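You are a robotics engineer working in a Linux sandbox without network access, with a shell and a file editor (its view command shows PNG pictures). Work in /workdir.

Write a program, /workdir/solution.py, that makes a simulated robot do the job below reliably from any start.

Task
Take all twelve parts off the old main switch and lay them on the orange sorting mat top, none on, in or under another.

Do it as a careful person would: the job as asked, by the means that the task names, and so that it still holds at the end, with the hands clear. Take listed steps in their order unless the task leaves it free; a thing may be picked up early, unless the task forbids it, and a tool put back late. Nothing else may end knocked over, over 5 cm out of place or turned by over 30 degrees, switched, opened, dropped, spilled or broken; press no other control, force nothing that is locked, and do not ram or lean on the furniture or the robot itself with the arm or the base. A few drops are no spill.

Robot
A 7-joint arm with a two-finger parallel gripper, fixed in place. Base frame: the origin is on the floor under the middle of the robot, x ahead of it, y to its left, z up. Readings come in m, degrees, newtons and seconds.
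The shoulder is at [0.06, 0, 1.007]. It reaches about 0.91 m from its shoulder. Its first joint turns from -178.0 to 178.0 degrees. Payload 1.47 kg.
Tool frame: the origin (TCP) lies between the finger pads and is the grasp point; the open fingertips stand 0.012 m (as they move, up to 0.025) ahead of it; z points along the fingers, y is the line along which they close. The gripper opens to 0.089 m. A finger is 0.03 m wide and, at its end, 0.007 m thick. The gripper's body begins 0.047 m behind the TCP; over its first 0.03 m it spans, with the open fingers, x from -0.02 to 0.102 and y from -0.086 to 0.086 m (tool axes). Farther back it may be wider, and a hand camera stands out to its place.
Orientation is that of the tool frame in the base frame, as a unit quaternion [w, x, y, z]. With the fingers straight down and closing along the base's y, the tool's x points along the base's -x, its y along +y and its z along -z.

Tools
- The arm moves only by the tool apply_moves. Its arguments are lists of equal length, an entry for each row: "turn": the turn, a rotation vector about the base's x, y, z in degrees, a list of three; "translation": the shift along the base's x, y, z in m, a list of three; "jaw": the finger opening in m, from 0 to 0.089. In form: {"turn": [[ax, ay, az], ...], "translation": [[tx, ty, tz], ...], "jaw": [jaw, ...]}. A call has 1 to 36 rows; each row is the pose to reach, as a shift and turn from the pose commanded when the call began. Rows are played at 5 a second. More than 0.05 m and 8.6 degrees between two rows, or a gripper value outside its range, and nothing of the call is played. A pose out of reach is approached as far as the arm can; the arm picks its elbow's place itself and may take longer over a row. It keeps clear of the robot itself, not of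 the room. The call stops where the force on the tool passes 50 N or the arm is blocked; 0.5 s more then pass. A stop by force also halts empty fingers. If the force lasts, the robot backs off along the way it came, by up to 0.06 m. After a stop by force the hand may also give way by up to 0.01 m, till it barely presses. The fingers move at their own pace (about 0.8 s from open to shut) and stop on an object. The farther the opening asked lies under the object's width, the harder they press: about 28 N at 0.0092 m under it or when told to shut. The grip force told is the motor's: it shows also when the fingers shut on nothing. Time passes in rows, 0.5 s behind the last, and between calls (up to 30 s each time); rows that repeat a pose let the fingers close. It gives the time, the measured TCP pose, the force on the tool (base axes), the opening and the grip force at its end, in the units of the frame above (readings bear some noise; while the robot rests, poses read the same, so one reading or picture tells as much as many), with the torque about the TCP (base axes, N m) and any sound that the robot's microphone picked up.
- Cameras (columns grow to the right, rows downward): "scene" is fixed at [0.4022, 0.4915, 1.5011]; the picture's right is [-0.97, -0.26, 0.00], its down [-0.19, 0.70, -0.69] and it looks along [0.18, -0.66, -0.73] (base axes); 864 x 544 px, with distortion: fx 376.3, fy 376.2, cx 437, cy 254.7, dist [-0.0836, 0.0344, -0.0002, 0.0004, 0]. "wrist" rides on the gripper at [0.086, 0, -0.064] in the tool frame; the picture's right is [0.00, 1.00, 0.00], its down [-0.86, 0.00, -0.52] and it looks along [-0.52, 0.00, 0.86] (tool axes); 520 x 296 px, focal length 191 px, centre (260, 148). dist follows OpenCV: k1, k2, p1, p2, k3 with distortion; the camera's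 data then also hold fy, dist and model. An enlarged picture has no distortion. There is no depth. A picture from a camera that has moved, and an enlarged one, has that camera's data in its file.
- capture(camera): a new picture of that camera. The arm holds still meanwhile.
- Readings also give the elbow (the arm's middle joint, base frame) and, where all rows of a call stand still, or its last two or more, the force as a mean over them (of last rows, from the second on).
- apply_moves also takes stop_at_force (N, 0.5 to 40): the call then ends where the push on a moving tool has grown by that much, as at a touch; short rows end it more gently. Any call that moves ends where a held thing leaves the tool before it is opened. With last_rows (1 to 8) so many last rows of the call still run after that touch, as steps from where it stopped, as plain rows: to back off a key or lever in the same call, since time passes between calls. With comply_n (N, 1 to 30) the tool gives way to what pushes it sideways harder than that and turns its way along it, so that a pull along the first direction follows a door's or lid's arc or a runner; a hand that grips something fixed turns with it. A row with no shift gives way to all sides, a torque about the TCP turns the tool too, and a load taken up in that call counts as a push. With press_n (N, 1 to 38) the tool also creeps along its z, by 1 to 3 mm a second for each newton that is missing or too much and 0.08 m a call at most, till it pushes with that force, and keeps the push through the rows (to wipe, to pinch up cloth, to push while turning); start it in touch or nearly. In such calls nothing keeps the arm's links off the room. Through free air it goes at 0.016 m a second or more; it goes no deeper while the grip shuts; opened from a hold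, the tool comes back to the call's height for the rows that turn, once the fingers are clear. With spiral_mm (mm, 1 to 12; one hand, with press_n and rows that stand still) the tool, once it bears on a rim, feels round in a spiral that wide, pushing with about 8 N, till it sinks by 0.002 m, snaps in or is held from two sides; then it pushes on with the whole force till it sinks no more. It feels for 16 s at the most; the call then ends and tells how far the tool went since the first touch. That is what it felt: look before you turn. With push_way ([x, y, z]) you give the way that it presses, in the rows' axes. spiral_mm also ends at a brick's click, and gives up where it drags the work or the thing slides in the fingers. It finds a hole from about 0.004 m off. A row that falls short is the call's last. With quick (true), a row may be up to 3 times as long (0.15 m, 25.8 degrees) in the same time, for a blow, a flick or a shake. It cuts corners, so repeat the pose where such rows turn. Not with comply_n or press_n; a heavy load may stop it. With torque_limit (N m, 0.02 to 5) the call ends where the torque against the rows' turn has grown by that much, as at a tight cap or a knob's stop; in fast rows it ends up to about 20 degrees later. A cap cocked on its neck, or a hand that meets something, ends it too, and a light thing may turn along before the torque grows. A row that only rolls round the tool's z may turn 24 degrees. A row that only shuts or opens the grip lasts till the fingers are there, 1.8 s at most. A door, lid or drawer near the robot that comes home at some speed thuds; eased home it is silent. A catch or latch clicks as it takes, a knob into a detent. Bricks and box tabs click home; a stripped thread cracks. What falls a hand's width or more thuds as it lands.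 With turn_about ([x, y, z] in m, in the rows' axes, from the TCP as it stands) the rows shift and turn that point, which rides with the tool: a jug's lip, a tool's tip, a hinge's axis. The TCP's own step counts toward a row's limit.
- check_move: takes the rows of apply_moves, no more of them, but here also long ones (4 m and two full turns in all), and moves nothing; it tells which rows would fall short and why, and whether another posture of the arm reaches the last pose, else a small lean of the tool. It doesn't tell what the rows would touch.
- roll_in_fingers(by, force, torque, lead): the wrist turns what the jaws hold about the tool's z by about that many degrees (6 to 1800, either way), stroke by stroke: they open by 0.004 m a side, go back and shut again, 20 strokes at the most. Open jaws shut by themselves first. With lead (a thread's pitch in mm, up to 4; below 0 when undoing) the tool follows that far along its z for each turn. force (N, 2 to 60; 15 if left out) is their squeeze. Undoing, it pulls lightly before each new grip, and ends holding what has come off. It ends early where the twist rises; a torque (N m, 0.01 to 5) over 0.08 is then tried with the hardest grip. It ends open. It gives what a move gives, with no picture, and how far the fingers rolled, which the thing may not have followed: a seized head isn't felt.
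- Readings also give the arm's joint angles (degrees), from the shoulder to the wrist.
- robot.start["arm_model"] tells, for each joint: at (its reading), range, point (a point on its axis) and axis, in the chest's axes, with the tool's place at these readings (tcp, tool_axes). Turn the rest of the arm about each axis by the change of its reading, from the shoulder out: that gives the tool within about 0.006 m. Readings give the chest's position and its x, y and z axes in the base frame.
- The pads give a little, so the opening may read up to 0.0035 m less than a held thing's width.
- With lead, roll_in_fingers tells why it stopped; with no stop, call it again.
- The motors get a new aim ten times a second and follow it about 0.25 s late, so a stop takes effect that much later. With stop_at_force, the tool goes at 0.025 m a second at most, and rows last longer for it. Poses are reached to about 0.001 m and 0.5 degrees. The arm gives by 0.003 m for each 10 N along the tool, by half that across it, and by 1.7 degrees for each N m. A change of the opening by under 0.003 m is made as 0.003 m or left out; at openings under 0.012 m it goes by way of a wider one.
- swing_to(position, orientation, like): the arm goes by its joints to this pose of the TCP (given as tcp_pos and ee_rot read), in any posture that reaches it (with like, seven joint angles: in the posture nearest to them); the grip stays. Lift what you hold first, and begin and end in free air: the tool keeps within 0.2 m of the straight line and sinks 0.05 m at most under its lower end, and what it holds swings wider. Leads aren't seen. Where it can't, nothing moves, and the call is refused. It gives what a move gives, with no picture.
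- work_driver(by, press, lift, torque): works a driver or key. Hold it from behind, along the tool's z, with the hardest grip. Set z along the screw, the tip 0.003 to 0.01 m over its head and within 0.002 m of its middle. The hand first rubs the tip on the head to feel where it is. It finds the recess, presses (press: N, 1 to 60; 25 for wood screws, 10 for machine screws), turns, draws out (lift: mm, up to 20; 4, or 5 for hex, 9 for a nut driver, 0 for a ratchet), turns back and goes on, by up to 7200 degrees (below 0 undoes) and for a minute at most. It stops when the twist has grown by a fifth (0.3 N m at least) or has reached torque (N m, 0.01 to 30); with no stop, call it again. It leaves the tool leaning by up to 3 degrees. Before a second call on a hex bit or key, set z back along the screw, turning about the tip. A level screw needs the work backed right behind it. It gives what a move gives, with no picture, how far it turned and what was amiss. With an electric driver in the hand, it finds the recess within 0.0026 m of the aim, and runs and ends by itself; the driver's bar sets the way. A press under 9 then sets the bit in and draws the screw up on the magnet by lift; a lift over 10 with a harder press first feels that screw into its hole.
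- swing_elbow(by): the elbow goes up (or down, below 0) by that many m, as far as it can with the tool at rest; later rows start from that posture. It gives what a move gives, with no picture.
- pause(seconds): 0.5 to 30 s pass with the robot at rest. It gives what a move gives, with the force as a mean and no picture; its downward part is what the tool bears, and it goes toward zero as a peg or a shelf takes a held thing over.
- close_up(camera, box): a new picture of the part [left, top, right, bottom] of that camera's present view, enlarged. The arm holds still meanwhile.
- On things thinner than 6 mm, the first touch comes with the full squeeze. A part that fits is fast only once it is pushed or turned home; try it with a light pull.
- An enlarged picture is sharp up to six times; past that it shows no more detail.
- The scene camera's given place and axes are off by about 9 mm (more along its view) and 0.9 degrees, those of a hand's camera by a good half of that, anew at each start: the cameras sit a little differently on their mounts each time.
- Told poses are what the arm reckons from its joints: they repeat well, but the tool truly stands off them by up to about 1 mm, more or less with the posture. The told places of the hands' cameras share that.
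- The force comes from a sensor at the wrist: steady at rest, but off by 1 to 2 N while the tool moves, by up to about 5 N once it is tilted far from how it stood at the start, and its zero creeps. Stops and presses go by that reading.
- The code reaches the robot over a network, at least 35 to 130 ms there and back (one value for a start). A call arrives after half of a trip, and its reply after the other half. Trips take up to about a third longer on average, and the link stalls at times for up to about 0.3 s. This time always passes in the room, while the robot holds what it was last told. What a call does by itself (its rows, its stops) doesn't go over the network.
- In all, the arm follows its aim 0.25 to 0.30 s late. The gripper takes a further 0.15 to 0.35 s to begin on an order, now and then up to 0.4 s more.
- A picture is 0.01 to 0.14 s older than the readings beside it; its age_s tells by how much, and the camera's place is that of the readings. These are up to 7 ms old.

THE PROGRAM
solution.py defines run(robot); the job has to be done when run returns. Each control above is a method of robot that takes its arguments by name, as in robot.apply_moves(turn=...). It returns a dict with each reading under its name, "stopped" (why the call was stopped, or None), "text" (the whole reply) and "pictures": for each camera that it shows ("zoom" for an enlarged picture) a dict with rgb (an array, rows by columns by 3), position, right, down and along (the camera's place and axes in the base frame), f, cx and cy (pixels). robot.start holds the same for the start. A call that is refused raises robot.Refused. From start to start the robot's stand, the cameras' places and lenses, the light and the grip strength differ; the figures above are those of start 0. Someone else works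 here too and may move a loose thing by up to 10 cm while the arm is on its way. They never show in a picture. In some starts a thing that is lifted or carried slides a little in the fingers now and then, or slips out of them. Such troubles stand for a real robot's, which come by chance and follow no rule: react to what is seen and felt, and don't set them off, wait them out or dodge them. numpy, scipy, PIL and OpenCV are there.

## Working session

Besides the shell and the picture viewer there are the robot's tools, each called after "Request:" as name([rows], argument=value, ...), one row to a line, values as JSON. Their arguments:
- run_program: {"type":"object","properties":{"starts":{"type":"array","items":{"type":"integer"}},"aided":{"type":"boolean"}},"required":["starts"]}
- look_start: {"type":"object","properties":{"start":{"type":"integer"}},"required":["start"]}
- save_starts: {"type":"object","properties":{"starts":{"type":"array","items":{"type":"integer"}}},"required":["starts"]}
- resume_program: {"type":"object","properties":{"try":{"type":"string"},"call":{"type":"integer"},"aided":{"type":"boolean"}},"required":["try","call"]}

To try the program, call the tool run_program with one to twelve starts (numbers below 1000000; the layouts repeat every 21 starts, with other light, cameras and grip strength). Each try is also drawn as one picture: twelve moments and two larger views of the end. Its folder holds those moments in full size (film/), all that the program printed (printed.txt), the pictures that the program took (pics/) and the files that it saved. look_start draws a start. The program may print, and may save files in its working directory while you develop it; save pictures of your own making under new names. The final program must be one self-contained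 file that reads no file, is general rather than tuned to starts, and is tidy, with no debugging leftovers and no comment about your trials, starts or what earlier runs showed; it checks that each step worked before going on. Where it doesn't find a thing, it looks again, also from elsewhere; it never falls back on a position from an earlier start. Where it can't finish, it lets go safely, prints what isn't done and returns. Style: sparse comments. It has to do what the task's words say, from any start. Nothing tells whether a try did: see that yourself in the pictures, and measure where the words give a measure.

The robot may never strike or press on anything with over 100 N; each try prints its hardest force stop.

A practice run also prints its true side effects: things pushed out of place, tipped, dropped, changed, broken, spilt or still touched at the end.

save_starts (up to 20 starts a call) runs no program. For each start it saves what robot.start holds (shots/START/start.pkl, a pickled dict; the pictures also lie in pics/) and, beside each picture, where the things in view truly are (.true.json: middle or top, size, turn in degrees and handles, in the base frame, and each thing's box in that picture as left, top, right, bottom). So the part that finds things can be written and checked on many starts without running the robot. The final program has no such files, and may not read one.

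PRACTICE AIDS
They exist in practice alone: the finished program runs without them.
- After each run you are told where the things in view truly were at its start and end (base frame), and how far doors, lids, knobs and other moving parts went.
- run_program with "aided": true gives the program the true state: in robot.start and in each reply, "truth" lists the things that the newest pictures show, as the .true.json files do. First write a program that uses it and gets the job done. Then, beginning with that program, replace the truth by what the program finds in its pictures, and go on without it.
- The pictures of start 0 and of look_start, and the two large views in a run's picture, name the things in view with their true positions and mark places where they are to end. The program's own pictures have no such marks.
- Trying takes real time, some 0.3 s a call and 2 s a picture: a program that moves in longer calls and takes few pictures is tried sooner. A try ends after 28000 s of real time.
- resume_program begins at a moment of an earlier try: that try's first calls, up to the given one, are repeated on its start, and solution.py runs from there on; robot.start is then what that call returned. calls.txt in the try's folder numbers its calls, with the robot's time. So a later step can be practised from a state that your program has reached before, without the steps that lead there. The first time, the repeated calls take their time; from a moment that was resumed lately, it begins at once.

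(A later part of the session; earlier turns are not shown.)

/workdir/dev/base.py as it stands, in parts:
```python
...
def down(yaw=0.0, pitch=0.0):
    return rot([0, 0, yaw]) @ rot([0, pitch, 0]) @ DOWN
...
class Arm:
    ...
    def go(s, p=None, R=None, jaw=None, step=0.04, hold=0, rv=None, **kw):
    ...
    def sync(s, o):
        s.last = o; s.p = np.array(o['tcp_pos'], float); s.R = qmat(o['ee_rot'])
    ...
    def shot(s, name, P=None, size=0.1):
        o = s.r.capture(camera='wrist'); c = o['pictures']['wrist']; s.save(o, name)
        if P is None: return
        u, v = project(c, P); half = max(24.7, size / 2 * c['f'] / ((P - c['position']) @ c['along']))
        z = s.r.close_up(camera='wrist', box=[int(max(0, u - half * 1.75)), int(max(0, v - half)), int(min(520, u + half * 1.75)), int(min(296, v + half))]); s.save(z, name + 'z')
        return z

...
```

View /workdir/m.png

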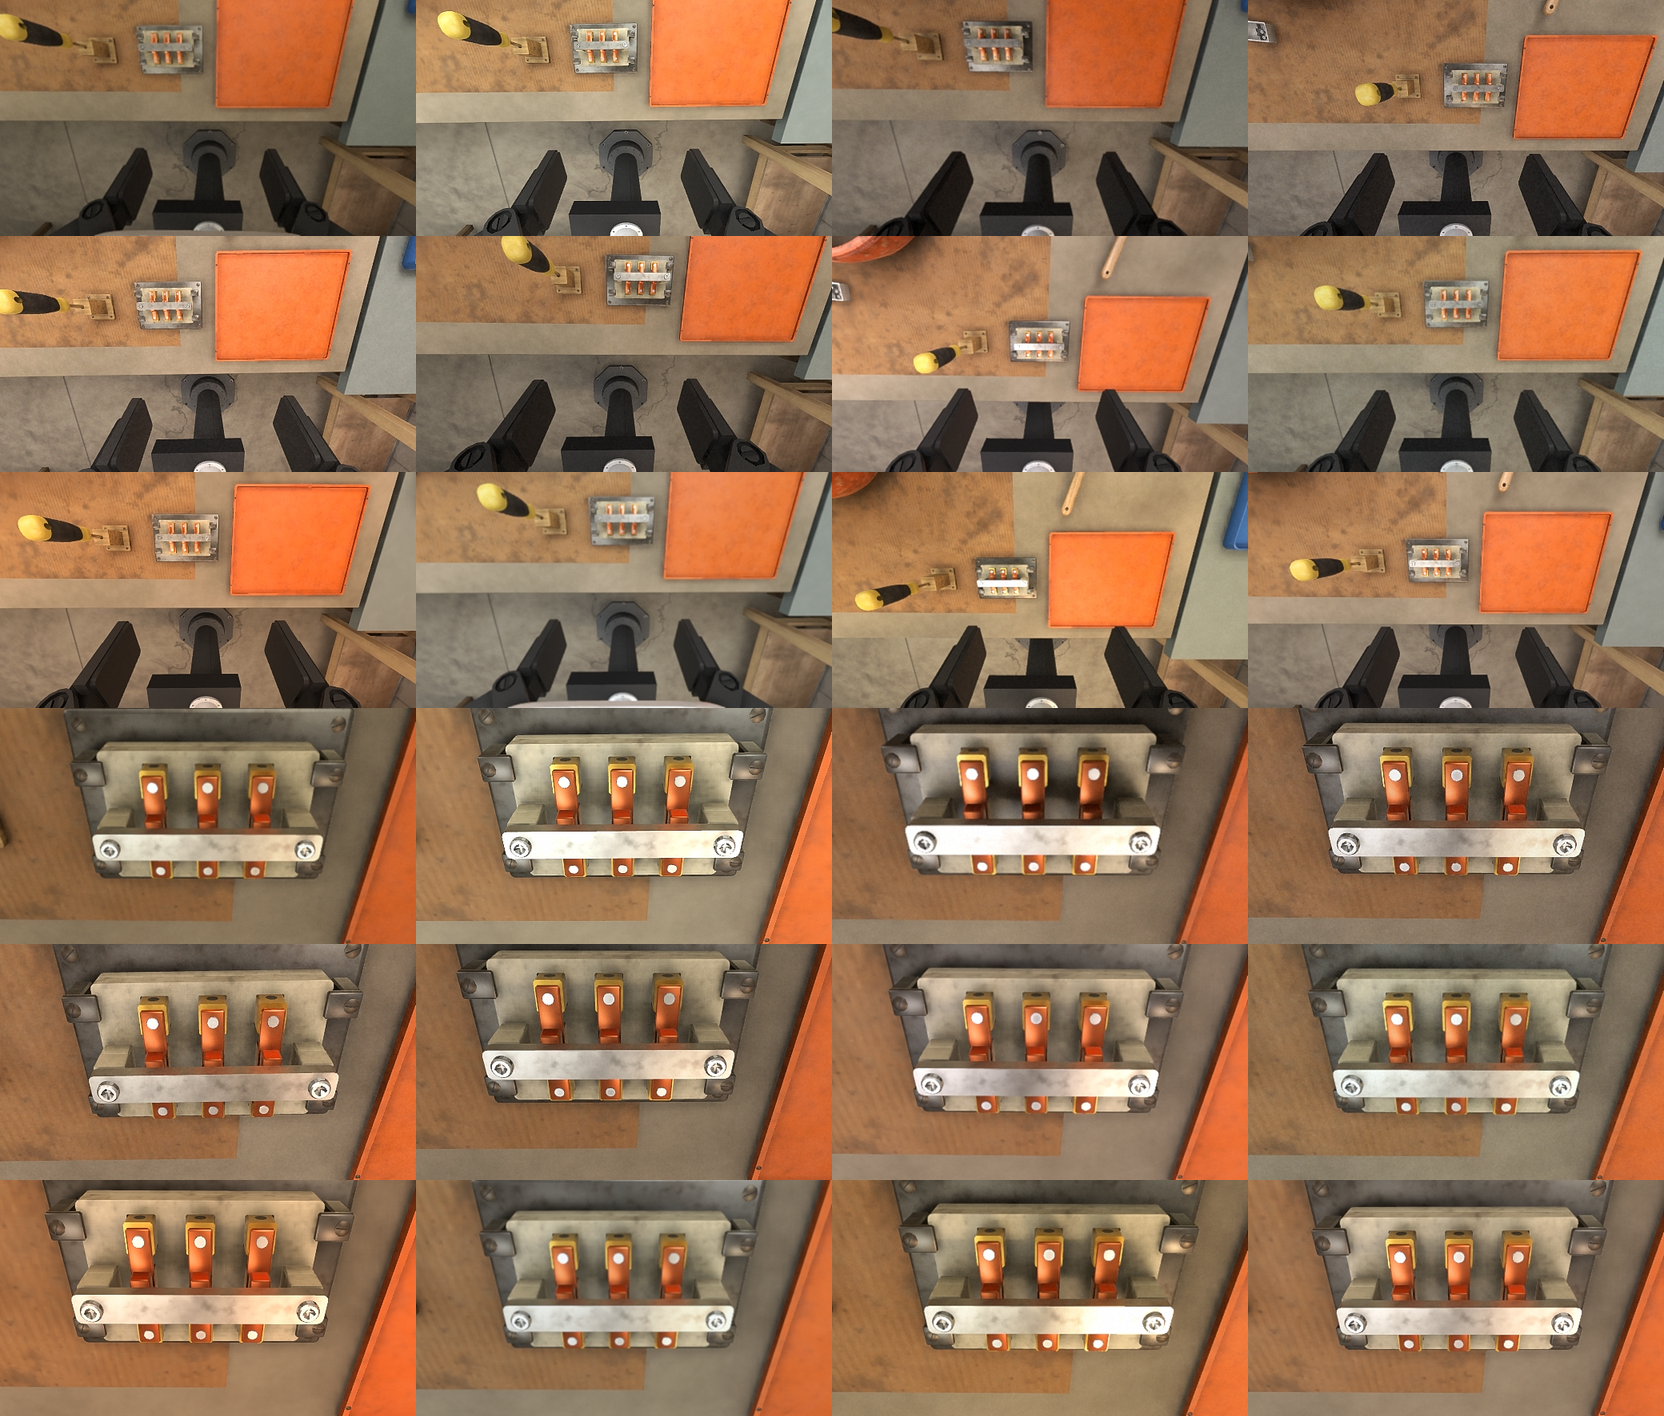

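```bash
cd /workdir; cat > dev/p1_head.py <<'EOF'
"""Strips the old main switch and lays its twelve parts out on the sorting mat."""
import itertools

import cv2
import numpy as np
from scipy import ndimage
from scipy.optimize import least_squares
from scipy.spatial.transform import Rotation

UP = np.array([0.0, 0.0, 1.0])

# The hand, in the tool frame.
CAMERA = np.array([0.086, 0.0, -0.064])
FINGER_END = 0.0255
OPEN = 0.089

# The switch, in a frame on the bench under its middle: x along the bridges, y along the strap.
RIVET_Z = 0.0457
RIVETS = np.array([[x, y, RIVET_Z] for x in (-0.027, 0.027) for y in (-0.03, 0.0, 0.03)])
SCREW_Y = 0.053
HEAD_Z = 0.068
THREAD = 0.006
PITCH = 0.001

# The screwdriver, measured from its tip, and its holder, measured from the bench.
DRIVER_CAP = 0.194
DRIVER_COLLAR = 0.107
DRIVER_GRIP = 0.168
HOLE_TOP = 0.070
HOLE_FLOOR = 0.010

MAT_SIZE = np.array([0.27, 0.32])
MAT_Z = 0.004


class Trouble(Exception):
    """A step did not work."""


# ---------------------------------------------------------------- geometry

def unit(v):
    return np.asarray(v, float) / np.linalg.norm(v)


def norm(v):
    return float(np.linalg.norm(v))


def rot(v):
    return Rotation.from_rotvec(np.asarray(v, float), degrees=True).as_matrix()


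def rotvec(R):
    return Rotation.from_matrix(R).as_rotvec(degrees=True)


def wrap(angle, period=360.0):
    return (angle + period / 2) % period - period / 2


def heading(v):
    return float(np.degrees(np.arctan2(v[1], v[0])))


def level(yaw):
    return rot([0, 0, yaw])[:, 0]


def hand(yaw, lean=0.0):
    """Fingers down with the camera towards yaw; lean tips the fingers that way too."""
    return rot([0, 0, yaw]) @ rot([0, -lean, 0]) @ np.diag([1.0, -1.0, -1.0])


def tipped(yaw, lean):
    """The turn that swings a downward axis towards yaw."""
    return rot(lean * level(yaw - 90))


class Frame:
    """A level frame."""

    def __init__(self, origin, yaw=0.0):
        self.origin, self.yaw, self.R = np.array(origin, float), float(yaw), rot([0, 0, yaw])

    def world(self, p):
        return self.origin + np.asarray(p, float) @ self.R.T

    def local(self, p):
        return (np.asarray(p, float) - self.origin) @ self.R


EOF
cat > dev/p2_vision.py <<'EOF'
# ---------------------------------------------------------------- pictures

class View:
    """A wrist picture; mount is the camera's shift and turn on its bracket."""

    def __init__(self, picture, mount):
        U, _, V = np.linalg.svd(np.stack([picture[k] for k in ("right", "down", "along")], 1))
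        self.picture = picture
        self.position = picture["position"] + U @ V @ mount[:3]
        self.axes = U @ V @ rot(mount[3:])
        self.f = picture["f"]
        self.centre = np.array([picture["cx"], picture["cy"]]) - 0.5
        self.rgb = np.asarray(picture["rgb"])

    def project(self, p):
        d = (np.asarray(p, float) - self.position) @ self.axes
        return self.centre + self.f * d[..., :2] / np.maximum(d[..., 2:], 1e-3)

    def ray(self, uv):
        return unit(self.axes @ np.append((np.asarray(uv, float) - self.centre) / self.f, 1.0))

    def at_height(self, uv, z):
        d = self.ray(uv)
        return self.position + d * (z - self.position[2]) / d[2]


class Plan:
    """A view redrawn on the plane of a level frame: columns along its x, rows along its y."""

    def __init__(self, view, frame, half, step):
        self.view, self.frame, self.step = view, frame, step
        self.mid = np.round(np.asarray(half) / step).astype(int)
        x, y = np.meshgrid(*[np.arange(-m, m + 1) * step for m in self.mid])
        self.points = frame.world(np.stack([x, y, 0 * x], -1))
        uv = view.project(self.points).astype(np.float32)
        self.seen = ((uv >= 0) & (uv <= np.array(view.rgb.shape[1::-1]) - 1)).all(-1)
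        self.rgb = cv2.remap(view.rgb.astype(np.float32), uv, None, cv2.INTER_LINEAR,
                             borderMode=cv2.BORDER_REPLICATE)

    def world(self, cell):
        xy = (np.asarray(cell, float) - self.mid) * self.step
        return self.frame.world(np.concatenate([xy, 0 * xy[..., :1]], -1))

    def cell(self, p):
        return self.frame.local(p)[..., :2] / self.step + self.mid


def blur(image, sigma):
    return cv2.GaussianBlur(np.asarray(image, np.float32), (0, 0), sigma)


def tints(rgb, sigma=0.8):
    """Redness, yellowness and lightness, as logarithms."""
    r, g, b = np.moveaxis(np.log(blur(rgb, sigma) + 8), -1, 0)
    return r - g, g - b, g


def disc(radius):
    size = 2 * int(round(radius)) + 1
    return cv2.getStructuringElement(cv2.MORPH_ELLIPSE, (size, size))


def morph(mask, operation, radius):
    return cv2.morphologyEx(mask.astype(np.uint8), operation, disc(radius)) > 0


def outlines(mask, least):
    found = cv2.findContours(mask.astype(np.uint8), cv2.RETR_EXTERNAL, cv2.CHAIN_APPROX_NONE)[0]
    return sorted((c for c in found if cv2.contourArea(c) >= least), key=cv2.contourArea, reverse=True)


def middle(outline):
    m = cv2.moments(cv2.convexHull(outline))
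    return np.array([m["m10"], m["m01"]]) / m["m00"]


def sample(image, uv):
    uv = np.asarray(uv, float)
    return ndimage.map_coordinates(image, [uv[..., 1], uv[..., 0]], order=1, mode="nearest")


def peaks(score, spacing, least, most):
    rows, columns = np.nonzero((score == ndimage.maximum_filter(score, spacing)) & (score > least))
    order = np.argsort(-score[rows, columns])[:most]
    return np.stack([columns[order], rows[order]], 1)


def crossing(sightings):
    """The point nearest to the rays of (view, pixel) pairs."""
    A, b = np.zeros((3, 3)), np.zeros(3)
    for view, uv in sightings:
        d = view.ray(uv)
        across = np.eye(3) - np.outer(d, d)
        A, b = A + across, b + across @ view.position
    return np.linalg.lstsq(A, b, rcond=None)[0]


def spot_switch(view):
    """Rough frames of whatever looks like three copper bars under a grey strap."""
    depth, step, pad = 0.45, 0.002, 50
    plan = Plan(view, Frame(view.position - depth * UP), (0.5, 0.6), step)
    red = np.pad(np.where(plan.seen, tints(plan.rgb, 1.0)[0], 0), pad)
    rows, columns = plan.seen.shape
    copper = [(x, y, 0) for x in (-0.019, 0.019) for y in (-0.03, 0, 0.03)]
    grey = [(x, y, 0) for x in (-0.019, 0.019) for y in (-0.05, -0.015, 0.015, 0.05)]
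    grey += [(x, y, 0) for x in (-0.048, 0, 0.048) for y in (-0.03, 0, 0.03)]
    trials = list(itertools.product(np.geomspace(0.7, 1.4, 9), np.arange(-90, 90, 10)))
    best, which = np.zeros((rows, columns), np.float32), np.zeros((rows, columns), int)
    for k, (scale, yaw) in enumerate(trials):
        shifts = np.round(np.array(copper + grey) @ rot([0, 0, yaw]).T * scale / step).astype(int) + pad
        layers = np.array([red[v:v + rows, u:u + columns] for u, v, _ in shifts])
        score = (layers[:6].min(0) + layers[:6].mean(0)) / 2 - layers[6:].mean(0) - layers[6:].std(0)
        which[score > best] = k
        best = np.maximum(best, score)
    frames = []
    for u, v in peaks(best, 41, 0.06, 3):
        scale, yaw = trials[which[v, u]]
        point = view.position + (plan.world((u, v)) - view.position) / scale
        frames.append(Frame(point - RIVET_Z * UP, yaw))
    return frames


def find_rivets(view, guess):
    """Pixels of the bridges' silver rivets, by their number in RIVETS."""
    step = 0.0003
    plan = Plan(view, Frame(guess.world([0, 0, RIVET_Z]), guess.yaw), (0.07, 0.07), step)
    red, yellow, _ = tints(plan.rgb, 1.0)
    pale = -(red + yellow)
    y, x = np.mgrid[-15:16, -15:16] * step
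    radius, angle = np.hypot(x, y), np.degrees(np.arctan2(y, x))
    sides = []
    for direction in range(0, 360, 60):
        sector = abs(wrap(angle - direction)) <= 35
        inner, outer = sector & (radius < 0.002), sector & (radius > 0.003) & (radius < 0.0042)
        sides.append(cv2.filter2D(pale, -1, (inner / inner.sum() - outer / outer.sum()).astype(np.float32)))
    cells = peaks(np.where(plan.seen, np.min(sides, 0), 0), 25, 0.12, 14)
    if len(cells) < 5:
        return {}
    spots, model = cells @ [1, 1j], RIVETS[:, :2] @ [1, 1j] / step
    best, least = None, np.inf
    for (a, b), (i, j) in itertools.product(((0, 5), (2, 3)), itertools.permutations(range(len(spots)), 2)):
        gain = (spots[j] - spots[i]) / (model[b] - model[a])
        if 0.7 < abs(gain) < 1.4 and abs(np.angle(gain, deg=True)) < 30:
            gaps = abs((spots[i] + gain * (model - model[a]))[:, None] - spots)
            cost = np.minimum(gaps.min(1), 6).sum()
            if cost < least:
                best, least = gaps, cost
    if best is None or (best.min(1) < 6).sum() < 5:
        return {}
    return {k: view.project(plan.world(round_spot(pale, cells[best[k].argmin()], 0.0025 / step)))
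            for k in range(len(RIVETS)) if best[k].min() < 6}


def round_spot(image, centre, radius):
    """The exact centre of a bright disc, from its rim."""
    angles = np.linspace(0, 2 * np.pi, 32, endpoint=False)
    spokes = np.stack([np.cos(angles), np.sin(angles)], 1)
    radii = np.linspace(0.45, 1.6, 47) * radius
    basis = np.c_[spokes, np.ones(len(spokes))]
    for _ in range(3):
        drop = -np.gradient(sample(image, centre + spokes[:, None] * radii[:, None]), axis=1)
        weight = np.maximum(drop, 0) ** 3 + 1e-15
        rim = weight @ radii / weight.sum(1)
        fit = least_squares(lambda q: basis @ q - rim, [0, 0, radius], loss="soft_l1", f_scale=0.03 * radius)
        centre = centre + fit.x[:2]
    return centre


def fit_switch(sightings, guess):
    """The switch's frame and the camera's mount from rivets seen in several pictures."""
    def errors(q):
        rivets = Frame(q[6:9], q[9]).world(RIVETS)
        misses = [q[:3] / 0.008, q[3:6] / 0.6]
        for picture, found in sightings:
            view = View(picture, q[:6])
            misses += [(view.project(rivets[k]) - uv) / 0.6 for k, uv in found.items()]
        return np.concatenate(misses)

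    scale = [0.001] * 3 + [0.2] * 3 + [0.001] * 3 + [1]
    fit = least_squares(errors, np.r_[np.zeros(6), guess.origin, guess.yaw], x_scale=scale, loss="soft_l1",
                        f_scale=2)
    return Frame(fit.x[6:9], fit.x[9]), fit.x[:6], 0.6 * float(np.sqrt(np.mean(fit.fun[6:] ** 2)))


def find_mat(view, z):
    """The mat's frame, and whether all of it was seen; None where there is no mat."""
    step = 0.002
    plan = Plan(view, Frame([*view.position[:2], z]), (0.6, 0.75), step)
    red = np.where(plan.seen, tints(plan.rgb, 1.0)[0], 0)
    found = []
    for threshold in np.arange(0.3, 0.9, 0.04):
        for outline in outlines(morph(red > threshold, cv2.MORPH_OPEN, 4), 0.25 * MAT_SIZE.prod() / step ** 2):
            centre, size, yaw = cv2.minAreaRect(outline)
            fill = cv2.contourArea(outline) / np.prod(size)
            excess = np.sort(size) * step - MAT_SIZE - 0.01
            if fill > 0.7 and excess.max() < 0.03:
                frame = Frame(plan.world(centre), wrap(yaw + 90 * (size[0] > size[1]), 180))
                found.append((abs(excess).sum() + 0.1 * (1 - fill), frame, abs(excess).max() < 0.012))
    return min(found, key=lambda f: f[0])[1:] if found else None


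EOF
cat > dev/lib.py <<'EOF'
import pickle,glob,time,os
for f in sorted(glob.glob('/workdir/dev/p[0-9]_*.py')): exec(compile(open(f).read(),f,'exec'))
def raw(R,n): return pickle.load(open(f'{R}/{n}.pkl','rb'))
def load(R,n): return list(raw(R,n)['pictures'].values())[0]
def truth(R,n): return {t['name']:t for t in raw(R,n)['truth']}
def sheet(ims,cols,out='/workdir/m.png',sc=1):
    ims=[np.clip(i if i.ndim==3 else np.dstack([i]*3),0,255).astype(np.uint8) for i in ims]
    if sc!=1: ims=[cv2.resize(i,None,fx=sc,fy=sc,interpolation=cv2.INTER_AREA if sc<1 else cv2.INTER_CUBIC) for i in ims]
    h=max(i.shape[0] for i in ims);w=max(i.shape[1] for i in ims)
    W=np.zeros((h*((len(ims)+cols-1)//cols),w*cols,3),np.uint8)
    for k,i in enumerate(ims): W[h*(k//cols):h*(k//cols)+i.shape[0],w*(k%cols):w*(k%cols)+i.shape[1]]=i
    cv2.imwrite(out,W[...,::-1])
np.set_printoptions(precision=4,suppress=True,linewidth=200)
EOF
cat > dev/t3.py <<'EOF'
from lib import *
for R in sorted(glob.glob('runs/008_*')):
    T=truth(R,'s0'); S=np.array(T['steel strap']['centre'])-[0,0,0.06]
    t=time.time(); fs=spot_switch(View(load(R,'survey'),np.zeros(6))); t1=time.time()-t
    g=fs[0]; mount=np.zeros(6); sg=[]; n=[]
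    for i in range(5):
        p=load(R,f's{i}z'); r=find_rivets(View(p,mount),g); n.append(len(r))
        if r: sg.append((p,r)); g,mount,e=fit_switch(sg,g)
    m0=find_mat(View(load(R,'survey'),mount),g.origin[2]+MAT_Z); m=find_mat(View(load(R,'mat'),mount),g.origin[2]+MAT_Z)
    M=S+[-0.015,-0.285,0.004]
    print(R[9:],len(fs),((fs[0].origin-S)*1e3).round(),fs[0].yaw,n,((g.origin-S)*1e3).round(1),round(g.yaw,2),(mount[:3]*1e3).round(1),mount[3:].round(2),round(e,2),'%.1fs'%t1,m0[1],((m[0].origin-M)*1e3).round(),round(m[0].yaw,1),m[1])
am=pickle.load(open('shots/0/start.pkl','rb'))['arm_model']; P=np.array(am['point'])
print(norm(P[3]-P[1]),norm(P[5]-P[3]),(np.array(am['tcp'])-P[5])@np.array(am['tool_axes']).T)
EOF
python3 dev/t3.py
```

```text
start0 1 [ -4.   1. -30.] 0.0 [6, 6, 6, 6, 6] [-0.4  0.5  0.2] -0.05 [  2.7   0.3 -13.4] [ 0.37 -0.59 -0.09] 0.23 1.1s False [-0. -1.  0.] 0.0 True
start10 1 [  2.   5. -28.] 0.0 [6, 6, 6, 6, 6] [-0.2  0.7  0.4] 0.78 [ 0.5  0.6 -4.7] [ 0.18  0.03 -0.05] 0.26 1.1s False [-1.  0.  0.] 0.6 True
start11 1 [  9.   8. -28.] 0.0 [6, 6, 6, 6, 6] [-0.4  0.2 -0.6] 0.12 [3.4 0.6 4.4] [-0.08  0.01 -0.1 ] 0.24 1.1s False [ 1. -2. -1.] 0.0 True
start12 1 [ -4.  -4. -28.] 0.0 [6, 6, 6, 6, 6] [-0.7  1.   0.4] -0.19 [-1.1  0.2  5.4] [0.01 0.03 0.03] 0.19 1.1s True [-1. -0.  0.] 0.0 True
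start2 2 [-6. -3.  5.] 10.0 [6, 6, 6, 6, 6] [ 0.3 -0.5 -0.5] 0.79 [-3.2 -5.9  3.1] [-0.07  0.25  0.26] 0.28 1.1s True [-0. -1. -1.] 0.5 True
start3 1 [ 12.  11. -29.] 0.0 [6, 6, 6, 6, 6] [ 0.3  1.3 -0.3] 0.04 [2.9 6.3 3.5] [0.04 1.07 0.35] 0.49 1.1s False [ 0.  1. -0.] 0.0 True
start4 1 [ -8.   4. -28.] 0.0 [6, 6, 6, 6, 6] [-0.3  0.8 -0.1] -0.12 [ 0.6 -0.5 -0.4] [0.29 0.36 0.02] 0.2 1.1s True [-0. -1. -0.] 0.0 True
start5 1 [ -1.   2. -28.] 0.0 [6, 6, 6, 6, 6] [-0.9 -1.   0.7] -0.22 [ 0.  -1.2 -0.4] [0.14 0.11 0.27] 0.52 1.2s True [-2. -2.  1.] 0.0 True
start6 1 [3. 6. 6.] 10.0 [6, 6, 6, 6, 6] [-0.2 -0.5  1. ] 0.1 [2.6 3.2 5.6] [0.12 0.68 0.15] 0.3 1.1s True [-1. -2.  1.] 0.0 True
start7 1 [ -3.   7. -28.] 0.0 [6, 6, 6, 6, 6] [-0.8 -0.1 -0.8] 0.12 [  1.5   0.5 -11.8] [0.09 0.42 0.19] 0.26 1.1s False [-2. -1. -1.] 0.0 True
start8 1 [ -9.   0. -28.] 0.0 [6, 5, 6, 6, 5] [ 1.8  0.4 -2.4] -0.6 [-3.4 -4.6  1.8] [ 0.22 -0.41  0.19] 0.7 1.1s True [ 1. -1. -2.] -0.9 True
start9 1 [ -9.  -1. -29.] 0.0 [6, 6, 6, 6, 6] [ 1.   0.9 -0.5] 0.6 [-0.5 -3.7 -1.9] [ 0.12 -0.28 -0.45] 0.56 1.1s True [ 1.  0. -0.] 0.0 True
0.2977140574443874 0.35120314634125926 [-0.065  -0.0395  0.2467]
```

```bash
cd /workdir; cat > dev/t4.py <<'EOF'
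from lib import *
ims=[]
for s in (4,8,11,9):
    R=f'runs/008_start{s}'
    for n in ('survey','d0z','d2z'):
        v=View(load(R,n),np.zeros(6)); a,b,l=tints(v.rgb); y=b-1.5*a
        im=v.rgb.copy(); cv2.drawContours(im,outlines(y>0.35,10),-1,(0,0,255),1); ims.append(im)
    print(s,np.percentile(y[y>0.35],[5,50,95]),np.percentile(y[y<0.35],[50,95,99]),np.percentile(a[y>0.35],[5,50,95]))
sheet(ims,3,sc=0.8)
EOF
python3 dev/t4.py
```

```text
4 [0.359  0.4369 0.5128] [-0.1333  0.0017  0.2128] [0.1675 0.1861 0.216 ]
8 [0.4098 0.5035 0.6115] [-0.0425  0.0792  0.1242] [0.1686 0.1903 0.2539]
11 [0.371  0.4681 0.5369] [-0.1084  0.0316  0.1742] [0.1656 0.1848 0.238 ]
9 [0.3671 0.4576 0.5404] [-0.0987  0.0245  0.1469] [0.1561 0.1812 0.2127]
```

View /workdir/m.png

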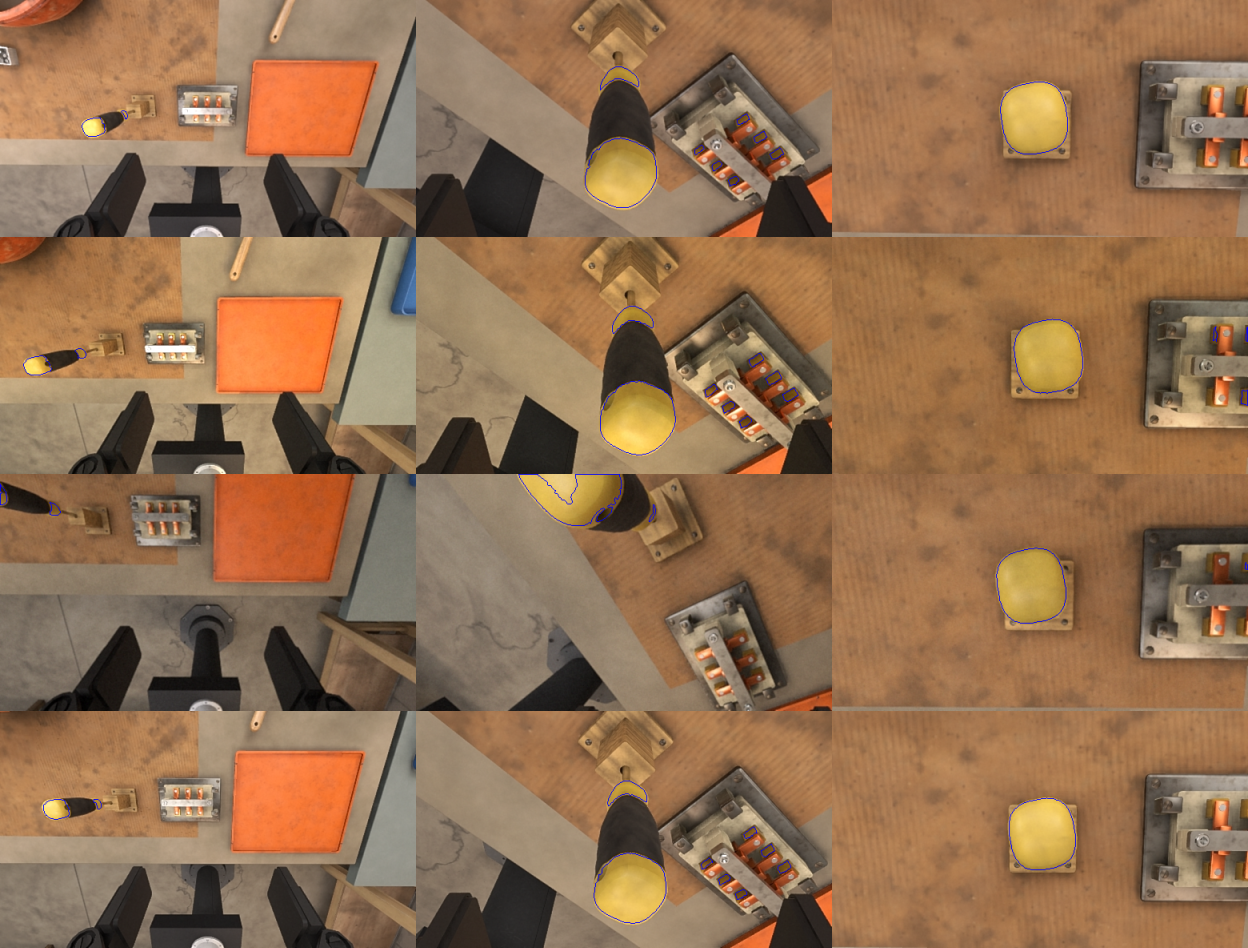

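```bash
cd /workdir; cat dev/base.py > solution.py; cat >> solution.py <<'EOF'
import sys
def run(robot):
    sys.stdout = open('log.txt', 'w', buffering=1)
    a = Arm(robot)
    def tr(z): print([(t['name'][-6:], t['centre'], t['yaw'], t['tilt'], t['foot_top_z']) for t in z['truth'] if 'screw' in t['name']])
    def home():
        a.go(a.p + [0, 0, 0.015]); a.go(rv=[0, 0, a.last['joint angles'][6]]); a.go(R=down())
    home()
    a.go([0.63,-0.28,1.02],down()); a.shot('g3', a.p - [0, 0, 0.16], 0.06)
    c = pickle.load(open('g3z.pkl','rb'))['pictures']['zoom']
    g = cv2.GaussianBlur(np.asarray(c['rgb'])[...,1].astype(np.float32),(0,0),1)
    rows = np.nonzero((g[:, 230:280] < 0.8*np.median(g)).sum(1) > 2)[0]
    dx = -((rows[0]-c['cy'])/c['f'] - (95-356.4)/1155.3) * 0.262
    print('dx', dx)
    a.go([0.6296-dx,0.13,1.02],down(),hold=2)
    a.go([0.6296-dx,0.13,1.0],down(),hold=2)
    a.go([0.6296-dx,0.13,0.985],down(),step=0.004,stop_at_force=4)
    for k in range(1,9):
        o=a.go([0.6296-dx-0.003*k,0.13,0.985],down(),hold=2); print(o['torque']); tr(robot.capture(camera='wrist'))
    a.go([0.6316,0.13,0.985],down(),step=0.004); a.go([0.6296,0.13,0.985],down())
    a.go([0.6296,0.13,0.93],down(),step=0.005,stop_at_force=5)
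    a.go(jaw=0.05); tr(a.shot('g6', a.p - [0, 0, 0.1], 0.1))
    a.go([0.6296,0.13,1.02],down()); a.go([0.6296,-0.103,1.02],down(),jaw=0.02)
    a.go([0.6296,-0.103,0.86],down(),hold=2); a.go([0.6296,-0.103,0.8155+0.0255],down(),step=0.005,hold=2); a.shot('r0', a.p-[0,0,0.025],0.05)
    for i in range(4):
        o = robot.roll_in_fingers(by=-1800, lead=-1); a.sync(o); print(o['text']); tr(a.shot('r%d'%(i+1), a.p-[0,0,0.025],0.05))
        if o['stopped']: break
EOF
```

```text
(no output)
```

Request:
resume_program(try="runs/006_start1", call=91, aided=true)

```text
start 1: the program ran to its end; ended at 319 s after 43 calls; force stops 0; side effects: ms screw2 is still touched; picture: runs/009_start1/film.png
truly, at the start (base frame, m): orange sorting mat top top [0.615, -0.335, 0.754], turned -90.0 degrees; steel strap middle [0.63, -0.05, 0.81], turned -90.0 degrees; brass terminal middle [0.603, -0.02, 0.781], turned -90.0 degrees; brass terminal middle [0.603, -0.05, 0.781], turned -90.0 degrees; brass terminal middle [0.603, -0.08, 0.781], turned -90.0 degrees; brass terminal middle [0.657, -0.02, 0.781], turned -90.0 degrees; brass terminal middle [0.657, -0.05, 0.781], turned -90.0 degrees; brass terminal middle [0.657, -0.08, 0.781], turned -90.0 degrees; copper bridge middle [0.63, -0.02, 0.788], turned -90.0 degrees; copper bridge middle [0.63, -0.05, 0.788], turned -90.0 degrees; copper bridge middle [0.63, -0.08, 0.788], turned -90.0 degrees; strap screw middle [0.63, 0.003, 0.808], turned -90.0 degrees; strap screw middle [0.63, -0.103, 0.808], turned -90.0 degrees; yellow cross screwdriver middle [0.633, 0.126, 0.862], turned -109.0 degrees; casing middle [0.762, 0.49, 0.759], turned -95.0 degrees
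truly, at the end (base frame, m): orange sorting mat top top [0.615, -0.335, 0.754], turned -90.0 degrees; steel strap middle [0.63, -0.05, 0.81], turned -90.0 degrees; brass terminal middle [0.603, -0.02, 0.781], turned -90.0 degrees; brass terminal middle [0.603, -0.05, 0.781], turned -90.0 degrees; brass terminal middle [0.603, -0.08, 0.781], turned -90.0 degrees; brass terminal middle [0.657, -0.05, 0.781], turned -90.0 degrees; brass terminal middle [0.657, -0.08, 0.781], turned -90.0 degrees; copper bridge middle [0.63, -0.02, 0.788], turned -90.0 degrees; copper bridge middle [0.63, -0.05, 0.788], turned -90.0 degrees; copper bridge middle [0.63, -0.08, 0.788], turned -90.0 degrees; strap screw middle [0.63, 0.003, 0.808], turned -90.0 degrees; strap screw middle [0.63, -0.103, 0.82], turned 46.0 degrees; wire brush middle [0.92, -0.25, 0.77], turned -20.0 degrees
```

```bash
cd /workdir; R=runs/$(ls runs | tail -1); echo $R; grep -vE '^(chest|elbow|joint|ee_rot|torque)' $R/log.txt | sed -E "s/ t [0-9.]+ \[.*//; s/\(' screw', \[0.63, 0.003, 0.808\], -90.0, 0, \[0.798, 0.818\]\), //" | cut -c1-170; tail -1 $R/calls.txt
```

```text
runs/009_start1
go [ 0.6268 -0.1023  1.0114] -> [0.6261, -0.1023, 1.0108] [-0.011, 0.479, 0.878, 0.003] F [0.1, 0.1, -0.9] w 0.0291 25.9 stop None
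go [ 0.6261 -0.1023  1.0108] -> [0.627, -0.1021, 1.0115] [-0.002, 0.997, -0.074, 0.01] F [-0.2, -0.1, -1.1] w 0.0291 25.8 stop None
go [ 0.627  -0.1021  1.0115] -> [0.6268, -0.1024, 1.0116] [-0.001, 1.0, -0.003, 0.001] F [0.2, -0.2, -1.2] w 0.0291 25.6 stop None
go [ 0.63 -0.28  1.02] -> [0.6301, -0.2787, 1.0197] [0.002, 1.0, 0.004, -0.001] F [0.2, 0.1, -1.2] w 0.0291 25.7 stop None
dx -0.005779031693339666
go [0.6354 0.13   1.02  ] -> [0.6354, 0.1292, 1.02] [-0.002, 1.0, -0.002, 0.001] F [-0.2, -0.4, -1.3] w 0.0291 25.7 stop None
go [0.6354 0.13   1.    ] -> [0.6353, 0.1296, 1.0002] [0.002, 1.0, -0.002, 0.0] F [0.1, -0.1, -1.0] w 0.0291 26.2 stop None
go [0.6354 0.13   0.985 ] -> [0.6351, 0.1298, 0.9849] [-0.002, 1.0, 0.003, 0.001] F [0.2, -0.3, -1.6] w 0.0291 25.8 stop None
go [0.6324 0.13   0.985 ] -> [0.6322, 0.1307, 0.9857] [0.002, 1.0, -0.002, 0.002] F [1.1, -0.2, -1.4] w 0.0291 26.1 stop None
[0.04, -0.16, 0.01]
[(' screw', [0.63, -0.103, 0.81], 48.0, 0, [0.8, 0.82]), ('driver', [0.632, 0.127, 0.915], -111.0, 86, [0.812, 1.018])]
go [0.6294 0.13   0.985 ] -> [0.6296, 0.1299, 0.9844] [0.0, 1.0, 0.003, 0.0] F [2.0, 0.0, -0.6] w 0.0291 25.9 stop None
[-0.06, -0.21, 0.01]
[(' screw', [0.63, -0.103, 0.81], 48.0, 0, [0.8, 0.82]), ('driver', [0.63, 0.126, 0.914], -98.0, 87, [0.811, 1.017])]
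go [0.6264 0.13   0.985 ] -> [0.627, 0.1298, 0.9851] [-0.001, 1.0, -0.002, 0.0] F [1.9, -0.4, -1.5] w 0.0291 26.3 stop None
[-0.04, -0.23, 0.01]
[(' screw', [0.63, -0.103, 0.81], 48.0, 0, [0.8, 0.82]), ('driver', [0.628, 0.126, 0.915], -81.0, 87, [0.812, 1.017])]
go [0.6234 0.13   0.985 ] -> [0.6233, 0.1297, 0.9853] [0.0, 1.0, -0.002, 0.0] F [2.2, -0.3, -0.7] w 0.0291 25.7 stop None
[-0.09, -0.22, 0.01]
[(' screw', [0.63, -0.103, 0.81], 48.0, 0, [0.8, 0.82]), ('driver', [0.626, 0.126, 0.915], -59.0, 87, [0.812, 1.018])]
go [0.6204 0.13   0.985 ] -> [0.6203, 0.1301, 0.985] [0.001, 1.0, 0.002, 0.0] F [1.7, 0.0, -0.6] w 0.0291 25.5 stop None
[0.0, -0.28, 0.01]
[(' screw', [0.63, -0.103, 0.81], 48.0, 0, [0.8, 0.82]), ('driver', [0.624, 0.126, 0.915], -47.0, 87, [0.811, 1.018])]
go [0.6174 0.13   0.985 ] -> [0.6175, 0.1307, 0.9849] [0.002, 1.0, 0.002, 0.0] F [2.1, -0.7, -1.0] w 0.0291 25.6 stop None
[-0.06, -0.26, 0.01]
[(' screw', [0.63, -0.103, 0.81], 48.0, 0, [0.8, 0.82]), ('driver', [0.622, 0.127, 0.915], -41.0, 86, [0.811, 1.018])]
go [0.6144 0.13   0.985 ] -> [0.6145, 0.1294, 0.9847] [-0.002, 1.0, -0.003, 0.001] F [2.0, -0.4, -1.2] w 0.0291 26.0 stop None
[-0.07, -0.2, 0.0]
[(' screw', [0.63, -0.103, 0.81], 48.0, 0, [0.8, 0.82]), ('driver', [0.62, 0.126, 0.915], -31.0, 87, [0.811, 1.018])]
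go [0.6114 0.13   0.985 ] -> [0.611, 0.1307, 0.9845] [0.002, 1.0, 0.002, -0.001] F [1.9, -0.7, -1.2] w 0.0291 26.5 stop None
[-0.01, -0.25, 0.0]
[(' screw', [0.63, -0.103, 0.81], 48.0, 0, [0.8, 0.82]), ('driver', [0.618, 0.127, 0.914], -28.0, 87, [0.81, 1.018])]
go [0.6316 0.13   0.985 ] -> [0.6312, 0.1287, 0.985] [-0.003, 1.0, -0.002, -0.008] F [-1.8, -0.4, -0.4] w 0.0291 26.4 stop None
go [0.6296 0.13   0.985 ] -> [0.6291, 0.1301, 0.9852] [0.001, 1.0, 0.003, 0.001] F [-1.9, -0.2, -0.8] w 0.0291 26.6 stop None
go [0.6296 0.13   0.93  ] -> [0.6301, 0.1303, 0.9329] [0.0, 1.0, -0.002, 0.004] F [-1.3, -0.5, 2.5] w 0.0291 26.2 stop None
go [0.6301 0.1303 0.9329] -> [0.6297, 0.1304, 0.9329] [0.0, 1.0, -0.002, 0.006] F [-0.1, -0.1, 0.1] w 0.0504 0.1 stop None
[(' screw', [0.63, -0.103, 0.81], 48.0, 0, [0.8, 0.82]), ('driver', [0.629, 0.124, 0.862], -50.0, 88, [0.759, 0.965])]
go [0.6296 0.13   1.02  ] -> [0.6301, 0.1303, 1.0166] [-0.002, 1.0, 0.003, -0.003] F [0.3, 0.4, 0.0] w 0.0504 0.0 stop None
go [ 0.6296 -0.103   1.02  ] -> [0.6297, -0.103, 1.0207] [0.0, 1.0, -0.001, 0.003] F [0.1, 0.1, -0.2] w 0.0203 0.0 stop None
go [ 0.6296 -0.103   0.86  ] -> [0.6295, -0.1031, 0.8599] [0.0, 1.0, -0.002, -0.001] F [0.2, 0.0, -0.2] w 0.0203 0.0 stop None
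go [ 0.6296 -0.103   0.841 ] -> [0.6292, -0.1032, 0.8409] [0.0, 1.0, -0.002, 0.0] F [0.2, -0.4, 0.1] w 0.0203 0.1 stop None
t: 275.0
tcp_pos: [0.6302, -0.1032, 0.8433]
contact_force: [0.1, -0.1, -0.3]
mean force: [0.01, -0.17, -0.24]
gripper_width: 0.0173
grasp_force: 0.0
fingers rolled: -900.0
strokes: 6
[(' screw', [0.63, -0.103, 0.813], -133.0, 0, [0.803, 0.823]), ('driver', [0.628, 0.124, 0.862], -46.0, 88, [0.759, 0.965])]
t: 319.1
tcp_pos: [0.629, -0.1032, 0.8504]
contact_force: [0.2, -0.1, -0.5]
gripper_width: 0.0109
grasp_force: 26.3
fingers rolled: -540.0
strokes: 4
stopped: it has come off its thread and is still held
[(' screw', [0.63, -0.103, 0.82], 46.0, 1, [0.81, 0.83]), ('driver', [0.628, 0.124, 0.862], -46.0, 88, [0.759, 0.965])]
134 319.3 s close_up
```

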